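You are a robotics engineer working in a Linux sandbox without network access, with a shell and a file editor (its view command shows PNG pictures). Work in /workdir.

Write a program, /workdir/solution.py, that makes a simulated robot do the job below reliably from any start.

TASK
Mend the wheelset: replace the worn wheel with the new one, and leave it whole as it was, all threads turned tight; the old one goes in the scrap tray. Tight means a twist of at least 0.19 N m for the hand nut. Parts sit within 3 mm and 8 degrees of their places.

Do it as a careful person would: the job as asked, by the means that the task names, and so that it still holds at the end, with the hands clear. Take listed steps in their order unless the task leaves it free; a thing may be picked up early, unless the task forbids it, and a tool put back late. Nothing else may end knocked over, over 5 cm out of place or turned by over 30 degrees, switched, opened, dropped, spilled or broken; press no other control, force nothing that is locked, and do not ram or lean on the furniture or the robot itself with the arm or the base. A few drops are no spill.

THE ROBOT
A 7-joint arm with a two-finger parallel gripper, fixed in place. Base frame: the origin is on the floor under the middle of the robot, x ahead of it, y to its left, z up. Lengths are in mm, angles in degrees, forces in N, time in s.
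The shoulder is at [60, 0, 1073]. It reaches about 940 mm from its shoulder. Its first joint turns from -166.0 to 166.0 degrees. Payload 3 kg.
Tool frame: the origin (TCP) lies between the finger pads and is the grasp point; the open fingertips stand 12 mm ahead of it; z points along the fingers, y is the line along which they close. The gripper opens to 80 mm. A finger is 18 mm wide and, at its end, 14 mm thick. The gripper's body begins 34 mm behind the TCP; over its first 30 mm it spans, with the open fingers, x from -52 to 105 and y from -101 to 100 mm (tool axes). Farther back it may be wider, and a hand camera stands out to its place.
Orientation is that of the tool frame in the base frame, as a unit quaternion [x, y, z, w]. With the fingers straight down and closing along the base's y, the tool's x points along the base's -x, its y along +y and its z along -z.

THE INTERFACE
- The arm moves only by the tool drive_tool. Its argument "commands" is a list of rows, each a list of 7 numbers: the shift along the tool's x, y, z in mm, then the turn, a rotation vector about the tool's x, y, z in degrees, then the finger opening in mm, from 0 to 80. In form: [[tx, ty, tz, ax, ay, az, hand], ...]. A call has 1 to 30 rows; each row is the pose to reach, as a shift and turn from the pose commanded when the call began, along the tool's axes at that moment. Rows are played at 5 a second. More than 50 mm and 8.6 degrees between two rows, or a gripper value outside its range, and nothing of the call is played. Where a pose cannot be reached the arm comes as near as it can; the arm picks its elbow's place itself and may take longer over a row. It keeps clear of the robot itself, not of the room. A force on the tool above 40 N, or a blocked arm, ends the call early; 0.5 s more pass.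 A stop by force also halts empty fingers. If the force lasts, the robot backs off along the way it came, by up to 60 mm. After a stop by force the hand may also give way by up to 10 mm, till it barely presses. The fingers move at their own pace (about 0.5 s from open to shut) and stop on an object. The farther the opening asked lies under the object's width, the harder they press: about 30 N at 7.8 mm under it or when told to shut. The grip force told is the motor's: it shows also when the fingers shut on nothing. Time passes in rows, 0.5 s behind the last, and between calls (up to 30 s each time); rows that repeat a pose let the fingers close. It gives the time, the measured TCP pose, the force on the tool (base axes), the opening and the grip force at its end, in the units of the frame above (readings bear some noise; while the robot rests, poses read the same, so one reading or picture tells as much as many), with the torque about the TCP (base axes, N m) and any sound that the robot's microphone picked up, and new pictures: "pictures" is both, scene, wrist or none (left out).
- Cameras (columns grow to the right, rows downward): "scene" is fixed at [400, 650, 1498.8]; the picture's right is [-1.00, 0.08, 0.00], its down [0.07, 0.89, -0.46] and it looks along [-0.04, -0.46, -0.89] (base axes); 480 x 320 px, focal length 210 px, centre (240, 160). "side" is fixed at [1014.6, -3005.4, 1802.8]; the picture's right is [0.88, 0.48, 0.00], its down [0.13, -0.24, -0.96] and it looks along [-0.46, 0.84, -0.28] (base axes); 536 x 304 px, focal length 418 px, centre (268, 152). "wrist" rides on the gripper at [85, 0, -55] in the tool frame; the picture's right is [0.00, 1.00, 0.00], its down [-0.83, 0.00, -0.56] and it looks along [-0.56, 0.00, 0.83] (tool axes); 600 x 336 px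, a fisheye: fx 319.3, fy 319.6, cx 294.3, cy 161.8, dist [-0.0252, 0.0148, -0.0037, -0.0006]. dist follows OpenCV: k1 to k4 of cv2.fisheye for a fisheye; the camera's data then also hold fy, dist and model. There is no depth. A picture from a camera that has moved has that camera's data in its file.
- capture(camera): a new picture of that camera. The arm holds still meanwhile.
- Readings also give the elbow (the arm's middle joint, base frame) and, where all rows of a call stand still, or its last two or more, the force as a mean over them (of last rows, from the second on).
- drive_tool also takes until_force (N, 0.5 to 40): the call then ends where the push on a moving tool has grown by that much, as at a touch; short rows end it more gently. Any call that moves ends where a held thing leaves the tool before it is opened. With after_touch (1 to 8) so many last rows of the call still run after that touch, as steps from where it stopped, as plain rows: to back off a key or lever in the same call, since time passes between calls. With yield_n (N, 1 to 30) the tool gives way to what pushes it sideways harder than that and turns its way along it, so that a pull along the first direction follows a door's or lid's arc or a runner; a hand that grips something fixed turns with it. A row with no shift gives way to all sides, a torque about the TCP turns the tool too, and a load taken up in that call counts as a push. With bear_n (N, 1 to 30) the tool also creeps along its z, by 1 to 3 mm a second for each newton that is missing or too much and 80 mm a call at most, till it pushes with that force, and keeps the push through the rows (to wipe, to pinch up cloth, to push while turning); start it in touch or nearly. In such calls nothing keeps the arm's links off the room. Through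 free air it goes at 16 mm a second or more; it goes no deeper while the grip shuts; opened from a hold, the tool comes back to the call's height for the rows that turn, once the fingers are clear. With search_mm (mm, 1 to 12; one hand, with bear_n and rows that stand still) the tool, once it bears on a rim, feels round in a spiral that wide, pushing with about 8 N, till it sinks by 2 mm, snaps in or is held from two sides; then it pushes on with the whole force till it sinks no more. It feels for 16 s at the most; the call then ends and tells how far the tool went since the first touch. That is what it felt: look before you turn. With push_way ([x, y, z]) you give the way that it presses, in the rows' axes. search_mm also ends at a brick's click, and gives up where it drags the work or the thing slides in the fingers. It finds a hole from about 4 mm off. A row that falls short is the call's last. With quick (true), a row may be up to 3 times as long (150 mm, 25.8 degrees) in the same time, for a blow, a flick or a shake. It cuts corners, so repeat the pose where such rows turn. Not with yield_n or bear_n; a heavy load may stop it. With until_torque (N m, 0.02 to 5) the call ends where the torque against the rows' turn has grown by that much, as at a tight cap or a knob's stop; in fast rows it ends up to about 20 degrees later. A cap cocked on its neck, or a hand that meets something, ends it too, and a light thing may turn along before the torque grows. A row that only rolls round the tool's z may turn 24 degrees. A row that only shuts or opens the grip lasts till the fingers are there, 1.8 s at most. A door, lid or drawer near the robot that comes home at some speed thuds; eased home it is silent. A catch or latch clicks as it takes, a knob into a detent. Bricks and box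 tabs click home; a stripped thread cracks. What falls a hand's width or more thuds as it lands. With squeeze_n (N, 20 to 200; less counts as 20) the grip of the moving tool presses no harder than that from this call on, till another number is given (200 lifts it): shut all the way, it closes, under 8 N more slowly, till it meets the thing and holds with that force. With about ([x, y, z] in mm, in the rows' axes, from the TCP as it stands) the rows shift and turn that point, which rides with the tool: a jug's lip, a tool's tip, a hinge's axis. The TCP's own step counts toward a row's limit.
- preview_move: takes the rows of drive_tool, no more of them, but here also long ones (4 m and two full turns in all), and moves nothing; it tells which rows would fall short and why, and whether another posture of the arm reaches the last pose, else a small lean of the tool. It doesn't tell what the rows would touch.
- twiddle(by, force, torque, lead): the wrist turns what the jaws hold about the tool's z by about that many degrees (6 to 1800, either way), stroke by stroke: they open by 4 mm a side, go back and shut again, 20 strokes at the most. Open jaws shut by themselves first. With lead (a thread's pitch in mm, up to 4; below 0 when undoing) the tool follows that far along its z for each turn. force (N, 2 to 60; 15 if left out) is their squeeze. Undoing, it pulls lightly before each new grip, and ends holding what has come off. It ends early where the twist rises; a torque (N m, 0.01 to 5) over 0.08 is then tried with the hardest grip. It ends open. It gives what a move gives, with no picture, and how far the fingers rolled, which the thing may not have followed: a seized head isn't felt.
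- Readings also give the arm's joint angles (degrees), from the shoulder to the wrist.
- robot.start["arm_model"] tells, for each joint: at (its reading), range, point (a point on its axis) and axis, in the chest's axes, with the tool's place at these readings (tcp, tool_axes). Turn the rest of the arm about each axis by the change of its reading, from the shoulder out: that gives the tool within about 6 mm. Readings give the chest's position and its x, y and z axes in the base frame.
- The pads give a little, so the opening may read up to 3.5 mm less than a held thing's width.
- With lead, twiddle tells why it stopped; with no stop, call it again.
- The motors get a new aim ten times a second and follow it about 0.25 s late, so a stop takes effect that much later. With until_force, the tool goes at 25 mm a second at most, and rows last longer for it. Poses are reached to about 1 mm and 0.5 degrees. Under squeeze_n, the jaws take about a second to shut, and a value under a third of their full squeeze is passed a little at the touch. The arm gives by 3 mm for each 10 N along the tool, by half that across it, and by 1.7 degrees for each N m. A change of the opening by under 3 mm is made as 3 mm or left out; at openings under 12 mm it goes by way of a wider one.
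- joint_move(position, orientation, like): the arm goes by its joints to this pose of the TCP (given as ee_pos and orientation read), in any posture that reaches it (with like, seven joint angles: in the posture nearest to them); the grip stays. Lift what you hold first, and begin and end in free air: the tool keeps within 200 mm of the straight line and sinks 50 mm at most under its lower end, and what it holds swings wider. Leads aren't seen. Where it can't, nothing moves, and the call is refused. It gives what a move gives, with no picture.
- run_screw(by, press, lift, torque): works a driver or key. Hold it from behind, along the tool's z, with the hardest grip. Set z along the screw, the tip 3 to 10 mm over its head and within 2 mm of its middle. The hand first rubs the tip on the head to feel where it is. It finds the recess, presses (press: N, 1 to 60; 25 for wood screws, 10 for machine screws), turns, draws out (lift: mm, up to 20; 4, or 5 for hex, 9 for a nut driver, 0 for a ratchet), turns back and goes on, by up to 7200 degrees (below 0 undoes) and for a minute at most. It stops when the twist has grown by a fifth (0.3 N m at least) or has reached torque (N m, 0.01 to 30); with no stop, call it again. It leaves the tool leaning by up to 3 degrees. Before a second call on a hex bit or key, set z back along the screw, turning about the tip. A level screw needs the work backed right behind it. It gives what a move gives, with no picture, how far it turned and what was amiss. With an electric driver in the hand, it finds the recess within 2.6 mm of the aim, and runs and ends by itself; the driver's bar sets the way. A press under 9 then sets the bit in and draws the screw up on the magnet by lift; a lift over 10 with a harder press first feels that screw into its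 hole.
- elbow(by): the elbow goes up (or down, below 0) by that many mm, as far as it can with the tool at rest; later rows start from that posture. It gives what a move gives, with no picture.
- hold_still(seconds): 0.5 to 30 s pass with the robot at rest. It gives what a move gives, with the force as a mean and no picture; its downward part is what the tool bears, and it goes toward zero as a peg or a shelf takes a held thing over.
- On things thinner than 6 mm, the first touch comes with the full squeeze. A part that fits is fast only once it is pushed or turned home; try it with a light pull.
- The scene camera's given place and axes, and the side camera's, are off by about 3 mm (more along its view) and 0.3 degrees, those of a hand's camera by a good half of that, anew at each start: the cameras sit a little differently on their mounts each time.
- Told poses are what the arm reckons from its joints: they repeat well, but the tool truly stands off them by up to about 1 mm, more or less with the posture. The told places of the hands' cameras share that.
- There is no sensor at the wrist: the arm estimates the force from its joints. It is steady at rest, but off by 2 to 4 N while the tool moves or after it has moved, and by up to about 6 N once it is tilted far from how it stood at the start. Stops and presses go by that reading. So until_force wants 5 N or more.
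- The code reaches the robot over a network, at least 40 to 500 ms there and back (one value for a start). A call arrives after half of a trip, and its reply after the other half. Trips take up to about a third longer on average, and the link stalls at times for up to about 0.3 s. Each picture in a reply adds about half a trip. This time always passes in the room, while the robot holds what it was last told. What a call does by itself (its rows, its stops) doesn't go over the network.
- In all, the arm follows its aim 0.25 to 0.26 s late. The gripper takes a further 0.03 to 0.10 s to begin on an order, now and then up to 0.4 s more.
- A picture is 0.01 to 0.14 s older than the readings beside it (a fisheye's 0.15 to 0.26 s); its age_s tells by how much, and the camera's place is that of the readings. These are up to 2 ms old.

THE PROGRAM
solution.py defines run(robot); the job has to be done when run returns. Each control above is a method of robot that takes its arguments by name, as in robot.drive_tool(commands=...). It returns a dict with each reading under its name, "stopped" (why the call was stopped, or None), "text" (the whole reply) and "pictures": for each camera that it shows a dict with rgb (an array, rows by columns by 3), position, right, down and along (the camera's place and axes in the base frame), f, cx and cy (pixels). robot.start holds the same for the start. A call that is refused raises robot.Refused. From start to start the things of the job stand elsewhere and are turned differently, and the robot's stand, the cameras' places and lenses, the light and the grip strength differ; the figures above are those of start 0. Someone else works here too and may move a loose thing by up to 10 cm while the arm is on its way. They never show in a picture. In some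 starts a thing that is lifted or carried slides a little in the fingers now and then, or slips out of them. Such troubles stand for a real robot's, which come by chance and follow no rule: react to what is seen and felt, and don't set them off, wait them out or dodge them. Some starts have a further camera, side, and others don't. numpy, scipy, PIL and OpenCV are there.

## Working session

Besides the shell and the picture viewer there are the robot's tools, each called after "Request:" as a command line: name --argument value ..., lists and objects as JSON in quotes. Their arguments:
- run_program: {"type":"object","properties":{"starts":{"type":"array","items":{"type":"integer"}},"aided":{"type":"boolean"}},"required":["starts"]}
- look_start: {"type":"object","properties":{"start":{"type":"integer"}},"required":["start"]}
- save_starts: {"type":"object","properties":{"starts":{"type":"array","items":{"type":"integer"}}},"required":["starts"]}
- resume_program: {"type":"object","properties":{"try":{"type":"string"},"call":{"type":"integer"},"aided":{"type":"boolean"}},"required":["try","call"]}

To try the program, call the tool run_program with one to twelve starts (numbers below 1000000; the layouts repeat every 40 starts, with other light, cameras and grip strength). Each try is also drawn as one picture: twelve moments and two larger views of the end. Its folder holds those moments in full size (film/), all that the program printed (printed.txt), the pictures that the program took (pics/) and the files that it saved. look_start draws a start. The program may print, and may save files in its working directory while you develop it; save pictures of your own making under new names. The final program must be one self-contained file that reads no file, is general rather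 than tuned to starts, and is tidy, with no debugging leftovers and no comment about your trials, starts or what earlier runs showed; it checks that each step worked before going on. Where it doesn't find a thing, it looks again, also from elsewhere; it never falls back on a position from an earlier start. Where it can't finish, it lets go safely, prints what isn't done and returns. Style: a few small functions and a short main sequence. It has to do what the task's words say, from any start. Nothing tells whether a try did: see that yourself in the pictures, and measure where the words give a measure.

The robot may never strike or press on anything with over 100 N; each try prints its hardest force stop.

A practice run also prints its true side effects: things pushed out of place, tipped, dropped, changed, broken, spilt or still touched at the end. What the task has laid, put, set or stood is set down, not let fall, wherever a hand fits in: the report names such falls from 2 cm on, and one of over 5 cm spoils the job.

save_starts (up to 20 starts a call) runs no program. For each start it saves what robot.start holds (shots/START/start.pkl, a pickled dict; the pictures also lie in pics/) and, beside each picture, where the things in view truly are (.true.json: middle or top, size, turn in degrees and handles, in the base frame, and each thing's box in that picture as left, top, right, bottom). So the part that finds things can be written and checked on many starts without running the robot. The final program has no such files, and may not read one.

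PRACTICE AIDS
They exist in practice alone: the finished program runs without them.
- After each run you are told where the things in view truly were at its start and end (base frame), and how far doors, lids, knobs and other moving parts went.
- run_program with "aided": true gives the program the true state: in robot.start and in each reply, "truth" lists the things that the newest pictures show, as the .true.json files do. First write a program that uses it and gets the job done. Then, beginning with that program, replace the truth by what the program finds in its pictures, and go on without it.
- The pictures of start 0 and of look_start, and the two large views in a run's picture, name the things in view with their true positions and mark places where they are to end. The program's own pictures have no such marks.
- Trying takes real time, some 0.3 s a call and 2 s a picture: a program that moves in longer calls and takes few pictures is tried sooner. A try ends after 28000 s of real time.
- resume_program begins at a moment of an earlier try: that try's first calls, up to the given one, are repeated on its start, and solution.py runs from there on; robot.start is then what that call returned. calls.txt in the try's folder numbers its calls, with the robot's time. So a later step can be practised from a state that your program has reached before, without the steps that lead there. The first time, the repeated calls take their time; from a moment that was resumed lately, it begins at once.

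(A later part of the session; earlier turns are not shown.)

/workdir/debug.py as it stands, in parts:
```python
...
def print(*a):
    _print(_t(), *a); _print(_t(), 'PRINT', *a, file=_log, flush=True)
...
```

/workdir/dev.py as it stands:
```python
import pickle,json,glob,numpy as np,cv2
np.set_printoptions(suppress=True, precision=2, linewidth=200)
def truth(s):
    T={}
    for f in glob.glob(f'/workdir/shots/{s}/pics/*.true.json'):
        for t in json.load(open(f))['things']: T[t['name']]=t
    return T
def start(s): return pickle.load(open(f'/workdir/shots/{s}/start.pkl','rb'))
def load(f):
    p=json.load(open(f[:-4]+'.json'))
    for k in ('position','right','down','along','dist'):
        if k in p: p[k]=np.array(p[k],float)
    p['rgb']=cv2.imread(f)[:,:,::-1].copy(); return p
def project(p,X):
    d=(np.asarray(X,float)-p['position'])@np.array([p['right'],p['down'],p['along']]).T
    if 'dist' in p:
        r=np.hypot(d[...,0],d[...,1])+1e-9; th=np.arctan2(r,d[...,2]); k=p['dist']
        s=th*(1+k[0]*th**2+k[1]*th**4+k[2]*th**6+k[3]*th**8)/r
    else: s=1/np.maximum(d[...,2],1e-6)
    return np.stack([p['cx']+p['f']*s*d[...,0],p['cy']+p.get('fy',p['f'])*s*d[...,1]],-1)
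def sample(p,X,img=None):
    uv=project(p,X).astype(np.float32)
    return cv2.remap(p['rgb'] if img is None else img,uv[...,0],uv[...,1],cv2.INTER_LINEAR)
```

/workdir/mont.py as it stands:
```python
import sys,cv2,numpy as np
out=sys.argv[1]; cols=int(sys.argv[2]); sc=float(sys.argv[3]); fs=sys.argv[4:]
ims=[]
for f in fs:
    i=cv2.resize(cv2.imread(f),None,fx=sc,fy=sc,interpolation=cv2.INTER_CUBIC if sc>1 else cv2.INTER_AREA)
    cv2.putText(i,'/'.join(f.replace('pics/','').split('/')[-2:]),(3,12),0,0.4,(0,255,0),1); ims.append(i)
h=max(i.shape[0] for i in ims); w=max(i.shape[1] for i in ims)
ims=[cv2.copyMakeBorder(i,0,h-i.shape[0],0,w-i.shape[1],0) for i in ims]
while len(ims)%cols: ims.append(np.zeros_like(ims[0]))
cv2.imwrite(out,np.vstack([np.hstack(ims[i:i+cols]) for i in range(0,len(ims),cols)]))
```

```bash
cd /workdir && ls runs/011_start0/pics | grep png | tr '\n' ' '; head -3 runs/011_start0/calls.txt; awk '($1>=556 && $1<=572) || ($1>=604 && $1<=617) || ($1>=649 && $1<=690) || ($1>=745)' runs/011_start0/log.txt | cut -c1-280
```

```text
000_scene.png 000_side.png 000_wrist.png 002_wrist.png 005_wrist.png 007_wrist.png 015_wrist.png 017_wrist.png 020_wrist.png 022_wrist.png 026_wrist.png 029_wrist.png 032_wrist.png 036_wrist.png 037_wrist.png 041_wrist.png 128_wrist.png 141_wrist.png 144_wrist.png 145_wrist.png 149_wrist.png 155_wrist.png 167_wrist.png 170_wrist.png 174_wrist.png 175_wrist.png 178_wrist.png 185_wrist.png 189_wrist.png 195_wrist.png 200_wrist.png 216_wrist.png 220_wrist.png 221_wrist.png 225_wrist.png 227_wrist.png 229_wrist.png 234_wrist.png 235_wrist.png 238_wrist.png 244_wrist.png 249_wrist.png 266_wrist.png 270_wrist.png 271_wrist.png 275_wrist.png 281_wrist.png 285_wrist.png 304_wrist.png 308_wrist.png 309_wrist.png 312_wrist.png 323_wrist.png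 327_wrist.png 328_wrist.png 331_wrist.png 338_wrist.png 342_wrist.png 347_wrist.png 355_wrist.png 359_wrist.png 360_wrist.png 363_wrist.png 370_wrist.png 374_wrist.png 379_wrist.png 387_wrist.png 391_wrist.png 393_wrist.png 397_wrist.png 401_wrist.png 402_wrist.png 405_wrist.png 411_wrist.png 415_wrist.png 421_wrist.png 425_wrist.png 429_wrist.png 430_wrist.png 434_wrist.png 440_wrist.png 443_wrist.png 456_wrist.png 461_wrist.png 465_wrist.png 466_wrist.png 469_wrist.png 475_wrist.png 478_wrist.png 548_wrist.png 1 3.1 s drive_tool
2 4.1 s drive_tool
3 6.6 s drive_tool
 >> find_spindle
 >> spot_spindles
 556.1 #362 rows 8 {} p [545.4, 619.5, 935.4] sw -45.2 tilt 0.3 F [-0.6, -0.2, -4.7] Tz 0.11 w 45.5 g 29.8 j [51 56  1 51 -1 72 45] 
 556.9 #363 rows 1 {} p [545.5, 619.7, 935.5] sw -45.2 tilt 0.2 F [-0.6, -0.1, -4.5] Tz 0.11 w 45.5 g 29.7 j [51 56  1 51 -1 72 45] 
 556.9 >> check_hold
 557.9 #364 rows 2 {'pictures': 'wrist'} p [545.5, 619.7, 935.5] sw -45.2 tilt 0.2 F [-0.5, -0.2, -4.4] Tz 0.1 w 45.5 g 30.2 j [51 56  1 51 -1 72 45] 
 557.9   MEASURE new wheel held [0.95] [545.11 619.13 907.4 ] tilt 0.2 x -78.1 TRUE [544.0, 620.0, 921.0] tilt 0 key -78.0 ERR [ 1.09 -0.84  0.4 ] 0.2 KEYERR -0.1
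 557.9   HOLD [ 0.4  -0.47 28.11] axis [0.19 0.05] yaw -95.1
 557.9 >> slide_on
 559.9 #365 rows 7 {} p [576.6, 447.4, 936.0] sw -90.9 tilt 0.4 F [-0.2, 0.9, -3.7] Tz 0.07 w 45.5 g 30.2 j [ 49  31 -10  94   7  54  86] 
 560.8 #366 rows 2 {} p [575.7, 447.1, 922.0] sw -91.3 tilt 0.5 F [-0.1, -1.2, -3.4] Tz 0.07 w 45.5 g 30.1 j [ 50  32 -10  95   7  52  87] 
 560.8 >> check_hold
 561.8 #367 rows 2 {'pictures': 'wrist'} p [575.9, 446.6, 921.9] sw -91.2 tilt 0.4 F [-0.1, -1.2, -3.4] Tz 0.07 w 45.5 g 30.3 j [ 50  32 -10  95   7  52  86] 
 561.8   MEASURE new wheel held [0.93] [576.47 447.29 893.44] tilt 0.4 x -135.3 TRUE [576.0, 448.0, 907.0] tilt 0 key -135.0 ERR [ 0.37 -0.75  0.44] 0.4 KEYERR -0.3
 561.8   HOLD [ 0.2   0.68 28.47] axis [ 0.08 -0.02] yaw -95.0
 562.6 #368 rows 1 {} p [575.4, 446.9, 917.1] sw -90.7 tilt 0.3 F [-0.1, 1.1, -3.5] Tz 0.15 w 45.5 g 29.6 j [ 50  33 -10  94   7  53  86] 
 563.4 #369 rows 1 {} p [575.3, 447.0, 917.1] sw -90.8 tilt 0.3 F [-0.1, 1.0, -3.5] Tz 0.15 w 45.5 g 29.8 j [ 50  33 -10  94   7  53  86] 
 569.8 #370 rows 29 {'until_force': 9} p [575.7, 447.4, 854.5] sw -90.7 tilt 0.1 F [-1.5, 0.9, 3.7] Tz 0.09 w 45.5 g 30.3 j [49 39 -9 95  8 46 85] 
 569.8 >> check_seated new wheel
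 571.5 #371 rows 1 {'squeeze_n': 200} p [575.7, 447.5, 854.8] sw -90.7 tilt 0.1 F [-0.9, 0.5, -0.1] Tz 0.08 w 79.9 g 0.1 j [49 39 -9 95  8 46 85] 
 604.4 #394 rows 2 {'pictures': 'wrist'} p [576.2, 448.6, 906.0] sw 0.1 tilt 0.8 F [0.0, 0.0, -0.5] Tz 0.03 w 51.2 g 29.5 j [37 34  4 94 -4 52  2] 
 604.4   MEASURE clamp flange held [0.77, 0.77, 0.79, 0.77, 0.37, 0.76, 0.38] [575.89 446.22 893.34] tilt 0.2 x 41.1 TRUE [574.0, 447.0, 899.0] tilt 1 key -83.0 ERR [ 1.88 -0.8   0.34] -0.8
 604.4   HOLD [ 1.69 -1.44 12.69] axis [ 0.73 -0.73] yaw -180.0
 605.5 #395 rows 1 {} p [576.5, 450.2, 900.8] sw 0.0 tilt 1.4 F [-0.1, 0.3, -0.5] Tz 0.02 w 51.2 g 29.7 j [37 35  4 93 -4 52  2] 
 606.2 #396 rows 1 {} p [576.5, 450.2, 900.8] sw 0.0 tilt 1.4 F [-0.1, 0.2, -0.5] Tz 0.01 w 51.2 g 30.3 j [37 35  4 93 -4 52  2] 
 607.0 #397 rows 1 {} p [575.6, 449.9, 901.6] sw -0.5 tilt 0.8 F [-0.5, -0.8, -0.8] Tz -0.02 w 51.2 g 29.5 j [37 34  4 94 -4 51  3] 
 607.8 #398 rows 1 {} p [575.7, 449.9, 901.8] sw -0.5 tilt 0.8 F [-0.4, -0.7, -0.8] Tz -0.02 w 51.2 g 29.6 j [37 34  4 94 -4 51  3] 
 608.5 #399 rows 1 {} p [575.8, 448.8, 900.6] sw -0.4 tilt 1.0 F [0.5, -1.0, -0.1] Tz -0.03 w 51.2 g 30.2 j [37 34  4 94 -3 52  2] 
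 609.3 #400 rows 1 {} p [575.8, 448.8, 900.6] sw -0.4 tilt 1.0 F [0.5, -0.9, -0.1] Tz -0.02 w 51.2 g 29.6 j [37 34  4 94 -3 52  2] 
 610.1 #401 rows 1 {} p [575.7, 450.2, 901.4] sw -0.0 tilt 1.3 F [0.4, -0.8, -0.9] Tz 0.07 w 51.2 g 30.3 j [37 34  4 93 -4 52  3] 
 610.8 #402 rows 1 {} p [575.7, 450.1, 901.3] sw 0.0 tilt 1.3 F [0.5, -0.8, -0.9] Tz 0.08 w 51.2 g 29.3 j [37 34  4 93 -4 52  3] 
 611.6 #403 rows 1 {} p [576.7, 449.9, 901.5] sw -0.2 tilt 0.8 F [0.9, -0.6, -0.3] Tz 0.06 w 51.2 g 29.3 j [37 35  4 93 -4 52  2] 
 615.9 #404 rows 17 {'until_force': 9} p [576.8, 450.1, 866.8] sw -0.3 tilt 0.6 F [-0.5, 0.6, 0.3] Tz 0.13 w 51.2 g 29.8 j [37 38  4 94 -4 48  3] ['stopped in row 17: the force on the tool changed by as much as was asked; the commanded pose now lies on the r']
 615.9 >> check_seated clamp flange
 616.9 #405 rows 1 {'squeeze_n': 200} p [575.6, 449.3, 866.8] sw -0.3 tilt 1.2 F [-0.5, 0.8, -0.3] Tz 0.06 w 79.9 g 0.0 j [37 37  4 94 -4 48  3] 
 649.4 #428 rows 2 {'pictures': 'wrist'} p [575.1, 446.9, 910.0] sw 174.9 tilt 0.7 F [0.8, 1.3, 1.0] Tz 0.1 w 43.6 g 30.0 j [  18   36   27   95  -20   52 -163] 
 649.4   MEASURE hand nut held [0.9] [576.41 446.9  892.47] tilt 0.3 x -144.1 TRUE [576.0, 448.0, 904.0] tilt 1 key 143.0 ERR [ 0.38 -1.06  0.47] -0.7
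 649.4   HOLD [ 0.88  0.64 17.54] axis [0.57 0.14] yaw 180.0
 650.3 #429 rows 1 {} p [574.6, 447.0, 906.5] sw 174.9 tilt 0.6 F [-0.1, 0.7, 0.6] Tz 0.07 w 43.6 g 30.4 j [  17   36   27   95  -19   52 -163] 
 651.0 #430 rows 1 {} p [574.5, 447.0, 906.3] sw 174.9 tilt 0.6 F [0.0, 0.7, 0.8] Tz 0.07 w 43.6 g 30.3 j [  17   36   27   95  -19   52 -163] 
 653.3 #431 rows 7 {'until_force': 9} p [574.2, 447.2, 894.4] sw 175.0 tilt 0.5 F [0.0, -0.6, 1.2] Tz 0.06 w 43.6 g 30.0 j [  18   37   26   95  -21   51 -162] ['stopped in row 7: the force on the tool changed by as much as was asked; the commanded pose now lies on the ro']
 654.0 #432 rows 1 {} p [574.2, 447.2, 894.4] sw 175.0 tilt 0.5 F [-3.2, -1.7, 3.2] Tz 0.06 w 43.6 g 29.7 j [  18   37   26   95  -21   51 -162] 
 659.2 #433 rows 23 {'until_torque': 0.35} p [575.3, 446.8, 892.9] sw -95.0 tilt 0.5 F [4.3, 3.4, -0.1] Tz 0.03 w 43.6 g 30.4 j [ 59  36 -21  95  16  50  85] 
 660.4 #434 rows 1 {'squeeze_n': 200} p [575.3, 446.7, 892.9] sw -95.2 tilt 0.5 F [-0.2, 0.3, -0.3] Tz 0.03 w 56.8 g 0.1 j [ 59  36 -21  95  16  50  85] 
 663.5 #435 rows 13 {} p [574.2, 447.5, 892.0] sw 175.8 tilt 0.8 F [-0.1, -0.1, 0.6] Tz 0.02 w 56.8 g 0.1 j [  18   37   26   95  -21   51 -163] 
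 664.3 #436 rows 1 {} p [576.0, 447.9, 891.9] sw 174.6 tilt 0.2 F [-0.4, -0.1, -0.6] Tz 0.0 w 56.8 g 0.1 j [  18   38   26   94  -20   51 -162] 
 666.0 #437 rows 1 {'squeeze_n': 22} p [574.8, 447.7, 892.8] sw 174.6 tilt 0.3 F [-2.6, 1.6, -0.6] Tz -0.1 w 41.6 g 18.1 j [  18   38   26   94  -20   52 -162] 
 666.8 #438 rows 1 {} p [574.8, 447.7, 892.8] sw 174.6 tilt 0.3 F [-3.2, 1.2, 1.2] Tz -0.11 w 41.6 g 17.8 j [  18   38   26   94  -20   52 -162] 
 673.1 #439 rows 23 {'until_torque': 0.35} p [574.6, 447.7, 891.5] sw -95.8 tilt 0.0 F [-3.7, 0.4, 2.7] Tz -0.01 w 41.6 g 17.4 j [ 59  37 -21  95  16  51  86] 
 674.5 #440 rows 1 {'squeeze_n': 200} p [574.6, 447.6, 891.5] sw -95.8 tilt 0.0 F [0.2, 0.1, 0.2] Tz 0.03 w 56.8 g 0.1 j [ 59  37 -21  95  16  50  86] 
 677.7 #441 rows 13 {} p [576.2, 446.9, 890.1] sw 175.8 tilt 0.3 F [0.7, -0.9, 0.4] Tz 0.07 w 56.8 g 0.2 j [  18   38   26   95  -21   51 -163] 
 678.4 #442 rows 1 {} p [575.7, 447.5, 891.1] sw 174.6 tilt 0.3 F [0.3, -0.6, 0.0] Tz 0.04 w 56.8 g 0.0 j [  18   38   26   94  -20   52 -162] 
 680.3 #443 rows 1 {'squeeze_n': 22} p [575.4, 448.1, 891.2] sw 174.5 tilt 0.2 F [1.7, 2.5, 0.2] Tz -0.02 w 43.9 g 17.7 j [  18   38   26   94  -20   51 -162] 
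 681.1 #444 rows 1 {} p [575.4, 448.1, 891.2] sw 174.5 tilt 0.2 F [1.1, 2.1, 1.4] Tz -0.02 w 43.9 g 17.9 j [  18   38   26   94  -20   51 -162] 
 686.2 #445 rows 23 {'until_torque': 0.35} p [574.3, 448.2, 889.6] sw -96.1 tilt 0.1 F [-2.4, 2.0, 1.8] Tz 0.11 w 43.9 g 17.8 j [ 59  37 -21  95  16  50  86] 
 687.6 #446 rows 1 {'squeeze_n': 200} p [574.3, 448.1, 889.6] sw -96.2 tilt 0.1 F [0.2, 0.1, -1.1] Tz 0.11 w 56.8 g 0.0 j [ 59  37 -21  95  16  50  86] 
 745.4 #472 rows 1 {} p [575.6, 447.7, 883.9] sw 174.6 tilt 0.2 F [-0.9, -0.4, 0.1] Tz 0.05 w 56.8 g 0.2 j [  15   40   30   94  -24   52 -160] 
 747.2 #473 rows 1 {'squeeze_n': 22} p [575.1, 448.0, 882.7] sw 174.5 tilt 0.2 F [-2.2, 2.6, 0.3] Tz -0.05 w 41.6 g 18.1 j [  15   40   30   94  -24   52 -160] 
 748.0 #474 rows 1 {} p [575.1, 448.0, 882.7] sw 174.5 tilt 0.2 F [-2.8, 2.1, 0.3] Tz -0.05 w 41.6 g 17.5 j [  15   40   30   94  -24   52 -160] 
 753.5 #475 rows 23 {'until_torque': 0.35} p [574.4, 448.0, 881.3] sw -95.3 tilt 0.1 F [-6.3, 0.8, 2.6] Tz 0.22 w 41.6 g 17.8 j [ 56  37 -18  95  14  49  87] 
 754.9 #476 rows 1 {'squeeze_n': 200} p [574.4, 447.9, 881.3] sw -95.3 tilt 0.3 F [-1.2, -0.3, 0.1] Tz -0.07 w 56.8 g 0.0 j [ 56  37 -18  95  14  49  87] 
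 758.2 #477 rows 13 {} p [576.1, 447.4, 880.4] sw 175.0 tilt 0.2 F [-0.3, 0.8, -0.3] Tz 0.04 w 56.8 g 0.2 j [  14   41   31   94  -25   52 -160] 
 759.0 #478 rows 1 {} p [575.9, 447.6, 881.8] sw 174.8 tilt 0.1 F [0.2, 0.5, -0.2] Tz 0.01 w 56.8 g 0.0 j [  14   40   31   94  -25   51 -160] 
 760.8 #479 rows 1 {'squeeze_n': 22} p [575.4, 447.9, 881.6] sw 174.6 tilt 0.2 F [0.9, 3.3, 0.5] Tz 0.0 w 43.9 g 18.3 j [  14   40   31   94  -25   52 -159] 
 761.6 #480 rows 1 {} p [575.4, 447.9, 881.6] sw 174.6 tilt 0.2 F [0.5, 2.8, 1.8] Tz 0.0 w 43.9 g 18.6 j [  14   40   31   94  -25   52 -159] 
 762.5 #481 rows 23 {'until_torque': 0.35} p [575.3, 447.8, 881.1] sw 166.9 tilt 0.2 F [-1.6, 0.6, 0.1] Tz -0.25 w 41.9 g 16.8 j [  15   40   30   94  -24   52 -152] ['stopped in row 2: the torque grew by the amount asked; the commanded pose is now the measured one']
 762.5 >> is_tight
 763.3 #482 rows 1 {} p [575.3, 447.8, 881.1] sw 166.9 tilt 0.2 F [-1.0, 0.0, -0.1] Tz -0.09 w 41.9 g 16.7 j [  15   40   30   94  -24   52 -152] 
 764.1 #483 rows 1 {} p [575.2, 447.7, 881.1] sw 166.3 tilt 0.2 F [-0.4, -0.6, 0.2] Tz 0.1 w 41.9 g 16.7 j [  15   40   30   94  -24   52 -152] 
 764.8 #484 rows 1 {} p [575.3, 447.8, 881.1] sw 165.7 tilt 0.2 F [0.4, -0.3, 0.2] Tz 0.24 w 41.6 g 16.0 j [  15   40   30   94  -24   51 -151] 
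 765.6 #485 rows 1 {} p [575.3, 447.8, 881.1] sw 164.9 tilt 0.2 F [-0.3, -0.6, 0.2] Tz 0.23 w 41.6 g 16.4 j [  15   40   30   94  -24   51 -150] 
 766.4 #486 rows 1 {} p [575.3, 447.8, 881.1] sw 164.4 tilt 0.2 F [-0.2, -0.6, 0.4] Tz 0.25 w 41.6 g 16.6 j [  15   40   29   94  -24   51 -150] 
 767.1 #487 rows 1 {} p [575.3, 447.7, 881.1] sw 163.6 tilt 0.2 F [0.1, -0.6, 0.5] Tz 0.27 w 41.6 g 16.6 j [  15   40   29   94  -24   51 -149] 
 767.9 #488 rows 1 {} p [575.3, 447.7, 881.1] sw 162.8 tilt 0.3 F [-0.2, -0.1, 0.7] Tz 0.3 w 41.6 g 16.6 j [  16   40   29   94  -23   51 -149] 
 768.6 #489 rows 1 {} p [575.3, 447.7, 881.1] sw 162.4 tilt 0.2 F [-0.2, -0.3, 0.3] Tz 0.3 w 41.6 g 16.8 j [  16   40   29   94  -23   51 -148] 
 769.4 #490 rows 1 {} p [575.3, 447.7, 881.1] sw 161.7 tilt 0.3 F [-0.2, -0.9, 0.6] Tz 0.33 w 41.6 g 16.9 j [  16   40   29   94  -23   51 -148] 
 770.2 #491 rows 1 {} p [575.3, 447.7, 881.1] sw 160.9 tilt 0.2 F [-0.1, -0.9, 0.4] Tz 0.37 w 41.6 g 16.4 j [  16   40   29   94  -23   51 -147] 
 770.2   -> is_tight True
 770.2 >> check_seated hand nut
 771.1 #492 rows 1 {'squeeze_n': 200} p [575.3, 447.8, 881.1] sw 160.4 tilt 0.2 F [-0.2, -0.6, 0.6] Tz 0.03 w 79.9 g 0.0 j [  16   40   29   94  -23   51 -146] 
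 772.3 #493 rows 3 {} p [575.5, 447.9, 916.0] sw 160.4 tilt 0.2 F [0.6, -0.5, -1.0] Tz -0.01 w 79.9 g 0.2 j [  15   37   30   94  -21   55 -147] 
 773.3 #494 rows 2 {'pictures': 'wrist'} p [575.3, 448.1, 915.8] sw 160.4 tilt 0.2 F [0.5, -0.4, -0.8] Tz -0.01 w 79.9 g 0.1 j [  15   37   30   94  -21   55 -147] 
 773.3   MEASURE hand nut  [0.92] [575.59 447.54 866.65] tilt 0.4 x -135.0 TRUE [575.0, 448.0, 878.0] tilt 0 key 148.0 ERR [ 0.54 -0.52  0.65] 0.4
 773.3 PRINT the wheel set is mended
 773.3 >> let_go
 774.1 #495 rows 1 {'squeeze_n': 200} p [575.3, 448.1, 915.9] sw 160.4 tilt 0.2 F [0.6, -0.5, -0.8] Tz -0.01 w 79.9 g 0.0 j [  15   37   30   94  -21   55 -147] 
 774.9 #496 rows 1 {} p [574.9, 447.7, 935.2] sw 160.4 tilt 0.2 F [-1.4, -1.2, -0.3] Tz 0.13 w 79.9 g 0.0 j [  14   35   31   93  -21   56 -148] 
 775.6 #497 rows 1 {} p [575.0, 447.8, 936.3] sw 160.4 tilt 0.2 F [-1.1, -0.9, -0.3] Tz 0.1 w 79.9 g 0.1 j [  14   35   31   93  -21   57 -148] 
```

```bash
cd /workdir/runs/011_start0/pics && python3 /workdir/mont.py /workdir/v/a.png 3 0.9 167_wrist.png 170_wrist.png 174_wrist.png 189_wrist.png 195_wrist.png 249_wrist.png 342_wrist.png 347_wrist.png 355_wrist.png 387_wrist.png 225_wrist.png 227_wrist.png
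```

```text
(no output)
```

View /workdir/v/a.png

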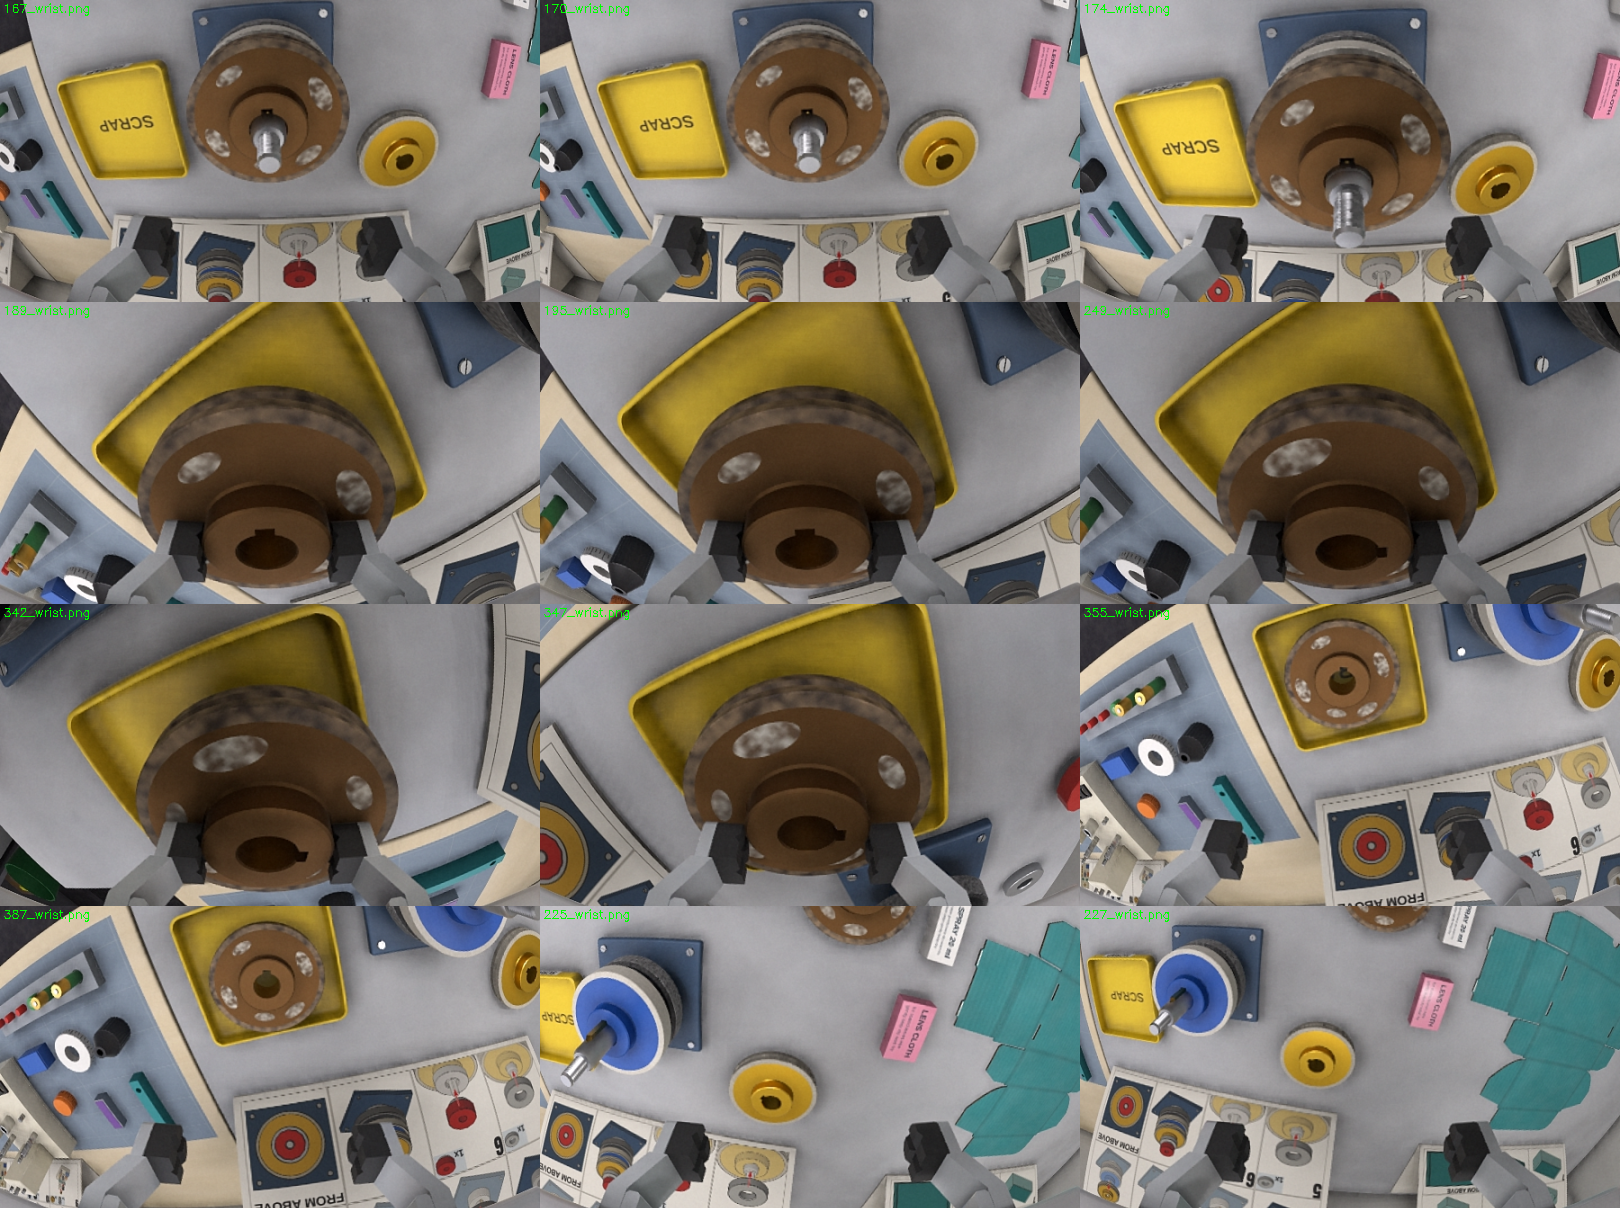

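```bash
cd /workdir && nproc && cat > /tmp/t.py <<'E'
import cv2,numpy as np
P='/workdir/runs/011_start0/pics/'
ims=[cv2.imread(P+f'{n}_wrist.png')[150:336,140:460] for n in (411,415,440,443,475,478,155,128)]
ims=[cv2.resize(i,None,fx=2.4,fy=2.4,interpolation=cv2.INTER_CUBIC) for i in ims]
for i in ims: cv2.line(i,(int(156*2.4),0),(int(156*2.4),500),(0,255,0),1)
cv2.imwrite('/workdir/v/a.png',np.vstack([np.hstack(ims[i:i+2]) for i in range(0,8,2)]))
E
python3 /tmp/t.py
```

```text
2
```

View /workdir/v/a.png

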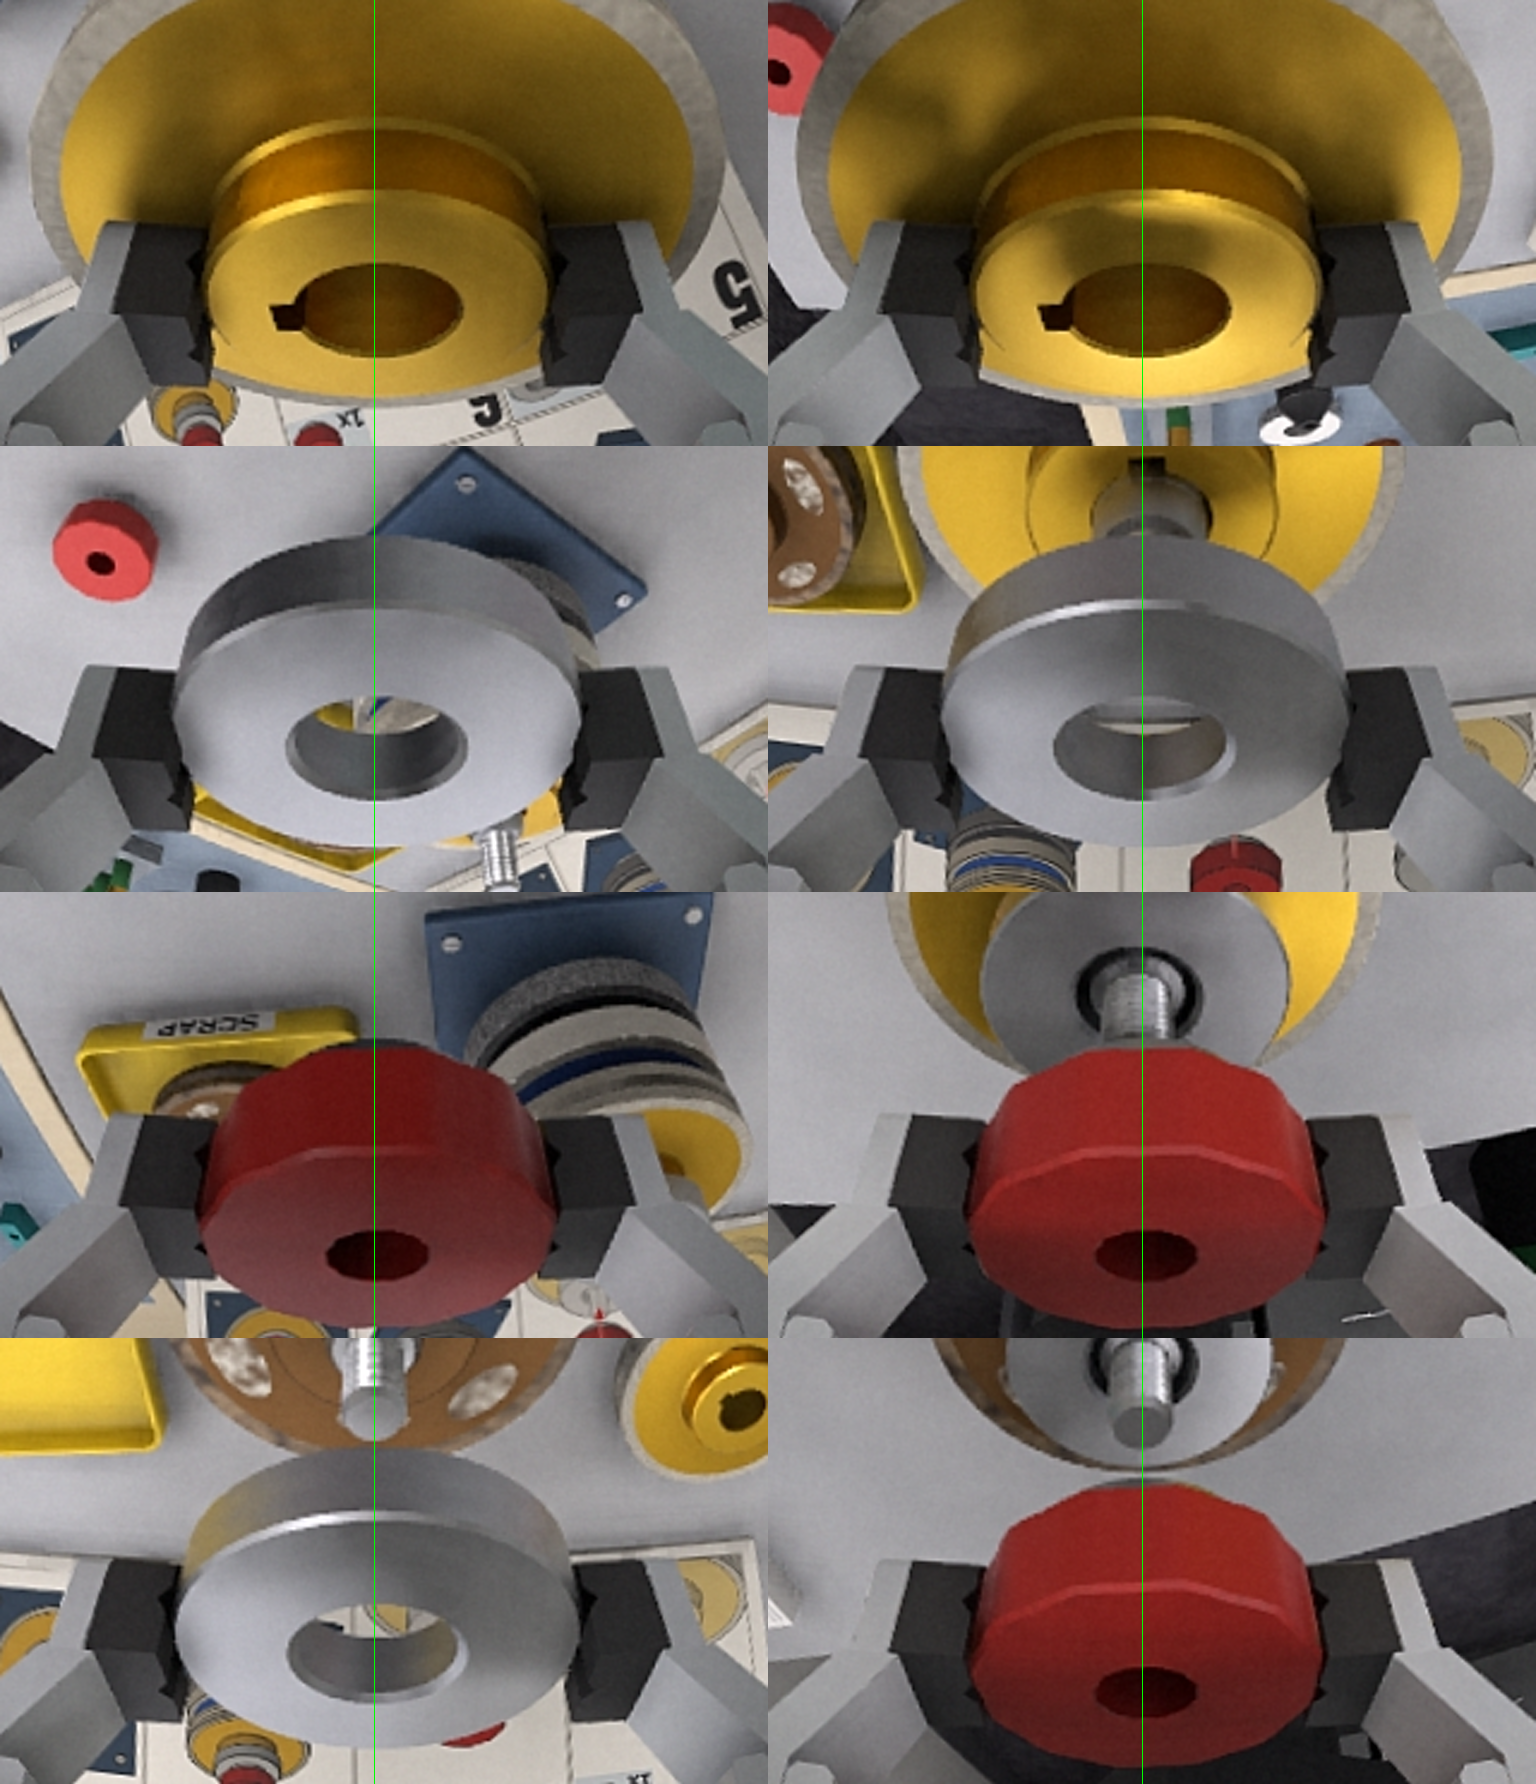

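```bash
cd /workdir && cat runs/011_start0/pics/411_wrist.json; echo; cat > /tmp/t.py <<'E'
import sys; sys.path.insert(0,'/workdir')
from dev import *
import re
L=[l for l in open('/workdir/runs/011_start0/log.txt') if "'pictures'" in l]
F=sorted(f for f in glob.glob('/workdir/runs/011_start0/pics/*_wrist.png'))[1:]
print(len(L),len(F))
p0=load('/workdir/runs/011_start0/pics/000_wrist.png')
R0=np.diag([-1,1,-1.]); A0=np.array([p0['right'],p0['down'],p0['along']]).T
C=R0.T@A0; print(C, R0.T@(p0['position']-[261.8,408.4,1161.3]))
for l,f in zip(L,F):
    p=load(f); e=np.array(eval(re.search(r' p (\[.*?\])',l).group(1)))
    R=np.array([p['right'],p['down'],p['along']]).T@C.T
    print(f[-13:-10],e,re.search(r'sw \S+ tilt \S+',l).group(0),'head %.1f'%np.degrees(np.arctan2(R[1,0],R[0,0])),'tilt %.2f'%np.degrees(np.arccos(min(1,-R[2,2]/np.linalg.norm(R[:,2])))),R.T@(p['position']-e))
E
python3 /tmp/t.py
```

```text
{"position": [461.7, 609.4, 990.5], "right": [-0.1171, 0.9931, -0.0013], "down": [0.8221, 0.0977, 0.5609], "along": [0.5572, 0.0646, -0.8278], "f": 319.3, "cx": 294.3, "cy": 161.8, "fy": 319.6, "dist": [-0.0252, 0.0148, -0.0037, -0.0006], "model": "fisheye", "age_s": 0.241}
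87 87
[[ 0.   -0.83 -0.56]
 [ 1.   -0.    0.  ]
 [-0.   -0.56  0.83]] [ 84.2  -0.6 -54.7]
002 [ 530.6  405.1 1059.8] sw 0.1 tilt 0.0 head -139.2 tilt 0.06 [ 84.7   -0.86 -54.56]
005 [574.3 446.7 951.6] sw -0.1 tilt 0.0 head -139.2 tilt 0.05 [ 84.83  -1.01 -54.86]
007 [574.9 447.1 909.3] sw -0.1 tilt 0.0 head -139.2 tilt 0.07 [ 84.68  -0.85 -54.89]
015 [574.9 447.8 886.7] sw 164.6 tilt 0.1 head 25.7 tilt 0.03 [ 85.47   0.72 -54.77]
017 [573.6 447.2 886.7] sw 75.2 tilt 0.3 head -63.8 tilt 0.35 [ 85.89  -0.81 -54.71]
020 [575.4 447.1 886.7] sw -15.2 tilt 0.3 head -154.2 tilt 0.42 [ 84.49  -0.57 -54.72]
022 [573.9 448.  886.9] sw -105.0 tilt 0.0 head 116.1 tilt 0.07 [ 84.44   0.6  -54.76]
026 [ 345.4  443.4 1025.1] sw 0.1 tilt 0.2 head -122.7 tilt 0.21 [ 85.08  -1.04 -54.97]
029 [ 539.1  220.1 1025.4] sw 0.1 tilt 0.1 head -155.2 tilt 0.10 [ 84.18  -0.62 -54.48]
032 [576.1 447.1 935.1] sw -0.2 tilt 0.1 head -139.3 tilt 0.09 [ 84.76  -0.99 -54.98]
036 [575.7 447.3 918.7] sw 0.3 tilt 0.1 head -138.8 tilt 0.08 [ 84.85  -0.97 -54.8 ]
037 [575.7 447.3 918.8] sw 0.3 tilt 0.1 head -138.8 tilt 0.07 [ 84.84  -0.97 -54.7 ]
041 [575.9 447.6 887.7] sw 0.2 tilt 0.4 head -138.9 tilt 0.33 [ 84.79  -0.97 -54.69]
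128 [575.7 447.7 935.7] sw 165.4 tilt 0.2 head 26.3 tilt 0.19 [ 85.87   0.77 -54.94]
141 [576.2 447.5 935.1] sw -0.1 tilt 0.3 head -139.2 tilt 0.28 [ 84.63  -0.94 -55.03]
144 [576.1 446.9 900.1] sw 0.5 tilt 0.4 head -138.7 tilt 0.38 [ 84.71  -1.02 -54.79]
145 [576.1 446.9 900.1] sw 0.5 tilt 0.4 head -138.7 tilt 0.38 [ 84.71  -1.02 -54.89]
149 [575.8 446.9 870.2] sw -0.0 tilt 0.1 head -139.2 tilt 0.14 [ 84.63  -0.76 -54.5 ]
155 [575.3 448.4 935.9] sw -0.2 tilt 0.1 head -139.2 tilt 0.14 [ 84.61  -0.89 -54.91]
167 [575.9 447.1 936.2] sw -0.1 tilt 0.2 head -139.1 tilt 0.11 [ 84.48  -0.87 -54.95]
170 [575.9 447.1 936.2] sw -0.1 tilt 0.2 head -139.1 tilt 0.11 [ 84.48  -0.86 -54.95]
174 [575.7 447.5 892.4] sw -0.1 tilt 0.5 head -139.1 tilt 0.41 [ 84.79  -0.85 -54.9 ]
175 [575.7 447.5 892.3] sw -0.1 tilt 0.5 head -139.1 tilt 0.41 [ 84.79  -0.85 -54.9 ]
178 [575.8 447.  859.5] sw -0.1 tilt 0.1 head -139.1 tilt 0.13 [ 84.62  -1.   -54.64]
185 [576.1 446.6 935.9] sw 0.2 tilt 0.0 head -138.9 tilt 0.08 [ 84.57  -0.78 -54.9 ]
189 [717.3 367.7 802.9] sw -19.4 tilt 0.4 head -170.1 tilt 0.41 [ 84.27  -0.61 -54.56]
195 [724.7 375.4 803.7] sw -14.5 tilt 0.7 head -165.1 tilt 0.62 [ 84.39  -0.5  -54.79]
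200 [717.5 367.9 803. ] sw -19.6 tilt 0.6 head -170.3 tilt 0.55 [ 84.34  -0.56 -54.59]
216 [435.7 530.8 935.5] sw 0.1 tilt 0.4 head -125.2 tilt 0.36 [ 85.08  -0.88 -54.97]
220 [436.5 529.8 804.5] sw -50.0 tilt 0.4 head -175.4 tilt 0.41 [ 84.36  -0.2  -54.74]
221 [436.6 529.8 804.5] sw -50.0 tilt 0.4 head -175.4 tilt 0.41 [ 84.45  -0.19 -54.75]
225 [436.8 531.1 935.7] sw 0.1 tilt 0.2 head -125.3 tilt 0.17 [ 84.91  -1.08 -55.31]
227 [ 436.4  529.7 1005.8] sw 0.2 tilt 0.2 head -125.3 tilt 0.19 [ 85.21  -1.06 -54.88]
229 [ 436.7  530.4 1005.9] sw 89.6 tilt 0.3 head -35.7 tilt 0.35 [ 85.76  -0.29 -54.89]
234 [353.2 489.6 806.3] sw 35.0 tilt 0.0 head -85.9 tilt 0.07 [ 85.44  -0.82 -54.77]
235 [353.2 489.6 806.3] sw 35.0 tilt 0.0 head -85.9 tilt 0.06 [ 85.45  -0.81 -54.66]
238 [355.7 490.1 774. ] sw 35.2 tilt 0.0 head -85.9 tilt 0.06 [ 85.53  -0.77 -54.77]
244 [355.4 491.3 935.8] sw 34.6 tilt 0.2 head -86.4 tilt 0.02 [ 85.33  -1.14 -55.02]
249 [726.4 376.5 801.8] sw -14.3 tilt 2.3 head -164.8 tilt 2.40 [ 84.15  -0.6  -54.73]
266 [582.8 228.2 935.3] sw -0.3 tilt 0.3 head -156.7 tilt 0.29 [ 84.77  -0.58 -54.66]
270 [582.5 227.7 804.4] sw -24.8 tilt 0.3 head 178.7 tilt 0.25 [ 84.44  -0.41 -54.91]
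271 [582.5 227.7 804.4] sw -24.8 tilt 0.3 head 178.7 tilt 0.26 [ 84.45  -0.51 -54.81]
275 [581.7 227.3 772.7] sw -24.7 tilt 0.3 head 178.7 tilt 0.25 [ 84.5   -0.46 -54.94]
281 [581.6 227.1 935.5] sw -25.2 tilt 0.2 head 178.3 tilt 0.14 [ 84.25  -0.38 -54.73]
285 [730.7 380.5 807.5] sw -9.5 tilt 4.2 head -160.0 tilt 4.19 [ 84.41  -0.45 -54.78]
304 [463.8 524.7 935.4] sw -0.3 tilt 0.6 head -127.9 tilt 0.50 [ 85.02  -1.   -54.6 ]
308 [464.3 525.8 804.1] sw -70.3 tilt 0.3 head 162.2 tilt 0.35 [ 84.08  -0.1  -54.49]
309 [464.3 525.8 804.1] sw -70.3 tilt 0.3 head 162.2 tilt 0.34 [ 84.07  -0.1  -54.6 ]
312 [464.9 525.9 773.7] sw -70.2 tilt 0.4 head 162.2 tilt 0.37 [ 84.27  -0.16 -54.53]
323 [464.4 525.5 935.4] sw -0.1 tilt 0.2 head -127.7 tilt 0.23 [ 85.06  -1.21 -54.94]
327 [465.  528.4 803.5] sw -69.6 tilt 0.5 head 163.0 tilt 0.50 [ 83.97  -0.07 -54.56]
328 [465.  528.4 803.5] sw -69.6 tilt 0.5 head 163.0 tilt 0.50 [ 83.97  -0.07 -54.46]
331 [465.1 529.  772.8] sw -69.9 tilt 0.1 head 162.6 tilt 0.08 [ 84.14  -0.23 -54.3 ]
338 [465.2 528.1 936.2] sw -69.9 tilt 0.5 head 162.6 tilt 0.38 [ 84.34   0.11 -54.65]
342 [730.8 379.1 802.1] sw -94.4 tilt 1.1 head 115.1 tilt 1.11 [ 84.3    0.15 -54.78]
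347 [717.8 372.9 802.9] sw 85.6 tilt 0.8 head -64.8 tilt 0.69 [ 86.    -0.78 -54.87]
355 [721.3 370.4 935.6] sw 0.3 tilt 0.3 head -150.5 tilt 0.34 [ 84.45  -0.84 -54.9 ]
359 [722.9 367.8 808.5] sw -20.2 tilt 0.3 head -171.1 tilt 0.20 [ 84.03  -0.62 -55.08]
360 [722.9 367.8 808.5] sw -20.2 tilt 0.3 head -171.1 tilt 0.20 [ 84.13  -0.61 -54.98]
363 [722.7 367.9 777.5] sw -19.7 tilt 0.2 head -170.7 tilt 0.25 [ 84.23  -0.46 -54.73]
370 [722.1 367.6 936. ] sw -20.2 tilt 0.3 head -171.2 tilt 0.21 [ 84.02  -0.61 -54.64]
374 [721.  370.5 803. ] sw -19.2 tilt 0.2 head -169.9 tilt 0.17 [ 84.51  -0.51 -54.75]
379 [727.9 378.5 803.7] sw -14.5 tilt 0.3 head -164.9 tilt 0.17 [ 84.6   -0.81 -54.65]
387 [728.6 377.7 934.7] sw 0.1 tilt 0.4 head -150.4 tilt 0.40 [ 84.76  -0.75 -54.82]
391 [575.2 447.7 910.5] sw -0.0 tilt 0.5 head -139.1 tilt 0.36 [ 84.67  -0.94 -54.76]
393 [575.9 447.7 910.5] sw 3.7 tilt 0.4 head -135.3 tilt 0.24 [ 84.95  -1.25 -55.04]
397 [575.1 447.2 935.5] sw 0.0 tilt 0.4 head -139.0 tilt 0.38 [ 84.59  -0.64 -55.05]
401 [546.6 619.4 803.8] sw -44.7 tilt 0.2 head -172.9 tilt 0.20 [ 84.12  -0.32 -54.69]
402 [546.6 619.4 803.7] sw -44.7 tilt 0.2 head -172.9 tilt 0.20 [ 84.13  -0.32 -54.79]
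405 [545.8 619.2 772.2] sw -44.8 tilt 0.2 head -172.9 tilt 0.18 [ 84.17  -0.45 -54.62]
411 [545.5 619.7 935.5] sw -45.2 tilt 0.2 head -173.3 tilt 0.17 [ 84.52  -0.56 -54.86]
415 [575.9 446.6 921.9] sw -91.2 tilt 0.4 head 129.6 tilt 0.36 [ 84.29   0.55 -54.54]
421 [575.5 446.5 884.2] sw -90.7 tilt 0.1 head 130.2 tilt 0.20 [ 84.32   0.55 -54.77]
425 [416.7 420.4 935.5] sw 0.0 tilt 0.4 head -130.3 tilt 0.43 [ 84.77  -0.99 -54.92]
429 [419.6 422.9 782.5] sw -54.8 tilt 0.1 head 174.8 tilt 0.16 [ 84.16  -0.49 -54.71]
430 [419.6 422.9 782.5] sw -54.8 tilt 0.1 head 174.8 tilt 0.16 [ 84.14  -0.6  -54.71]
434 [418.  419.2 756.5] sw -55.2 tilt 0.1 head 174.3 tilt 0.14 [ 84.05  -0.35 -54.8 ]
440 [418.2 419.6 935.8] sw -55.1 tilt 0.2 head 174.4 tilt 0.19 [ 83.97  -0.21 -54.89]
443 [576.2 448.6 906. ] sw 0.1 tilt 0.8 head -138.9 tilt 0.82 [ 84.73  -1.03 -54.87]
456 [575.5 449.3 901.5] sw -0.3 tilt 1.1 head -139.2 tilt 1.15 [ 84.7   -0.76 -55.07]
461 [520.9 297.4 936.2] sw -0.1 tilt 0.2 head -147.2 tilt 0.26 [ 84.46  -0.74 -54.91]
465 [523.4 296.7 792.4] sw 5.3 tilt 0.4 head -142.1 tilt 0.36 [ 84.76  -0.65 -54.84]
466 [523.4 296.8 792.3] sw 5.3 tilt 0.4 head -142.1 tilt 0.35 [ 84.82  -0.72 -54.94]
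469 [521.8 296.5 761.6] sw 4.7 tilt 0.2 head -142.6 tilt 0.16 [ 84.71  -0.79 -54.83]
475 [522.6 296.9 935.6] sw 4.6 tilt 0.3 head -142.6 tilt 0.31 [ 84.66  -0.95 -55.04]
478 [575.1 446.9 910. ] sw 174.9 tilt 0.7 head 35.9 tilt 0.62 [ 85.67   0.56 -54.66]
548 [575.3 448.1 915.8] sw 160.4 tilt 0.2 head 21.4 tilt 0.32 [ 85.52   0.58 -55.06]
```

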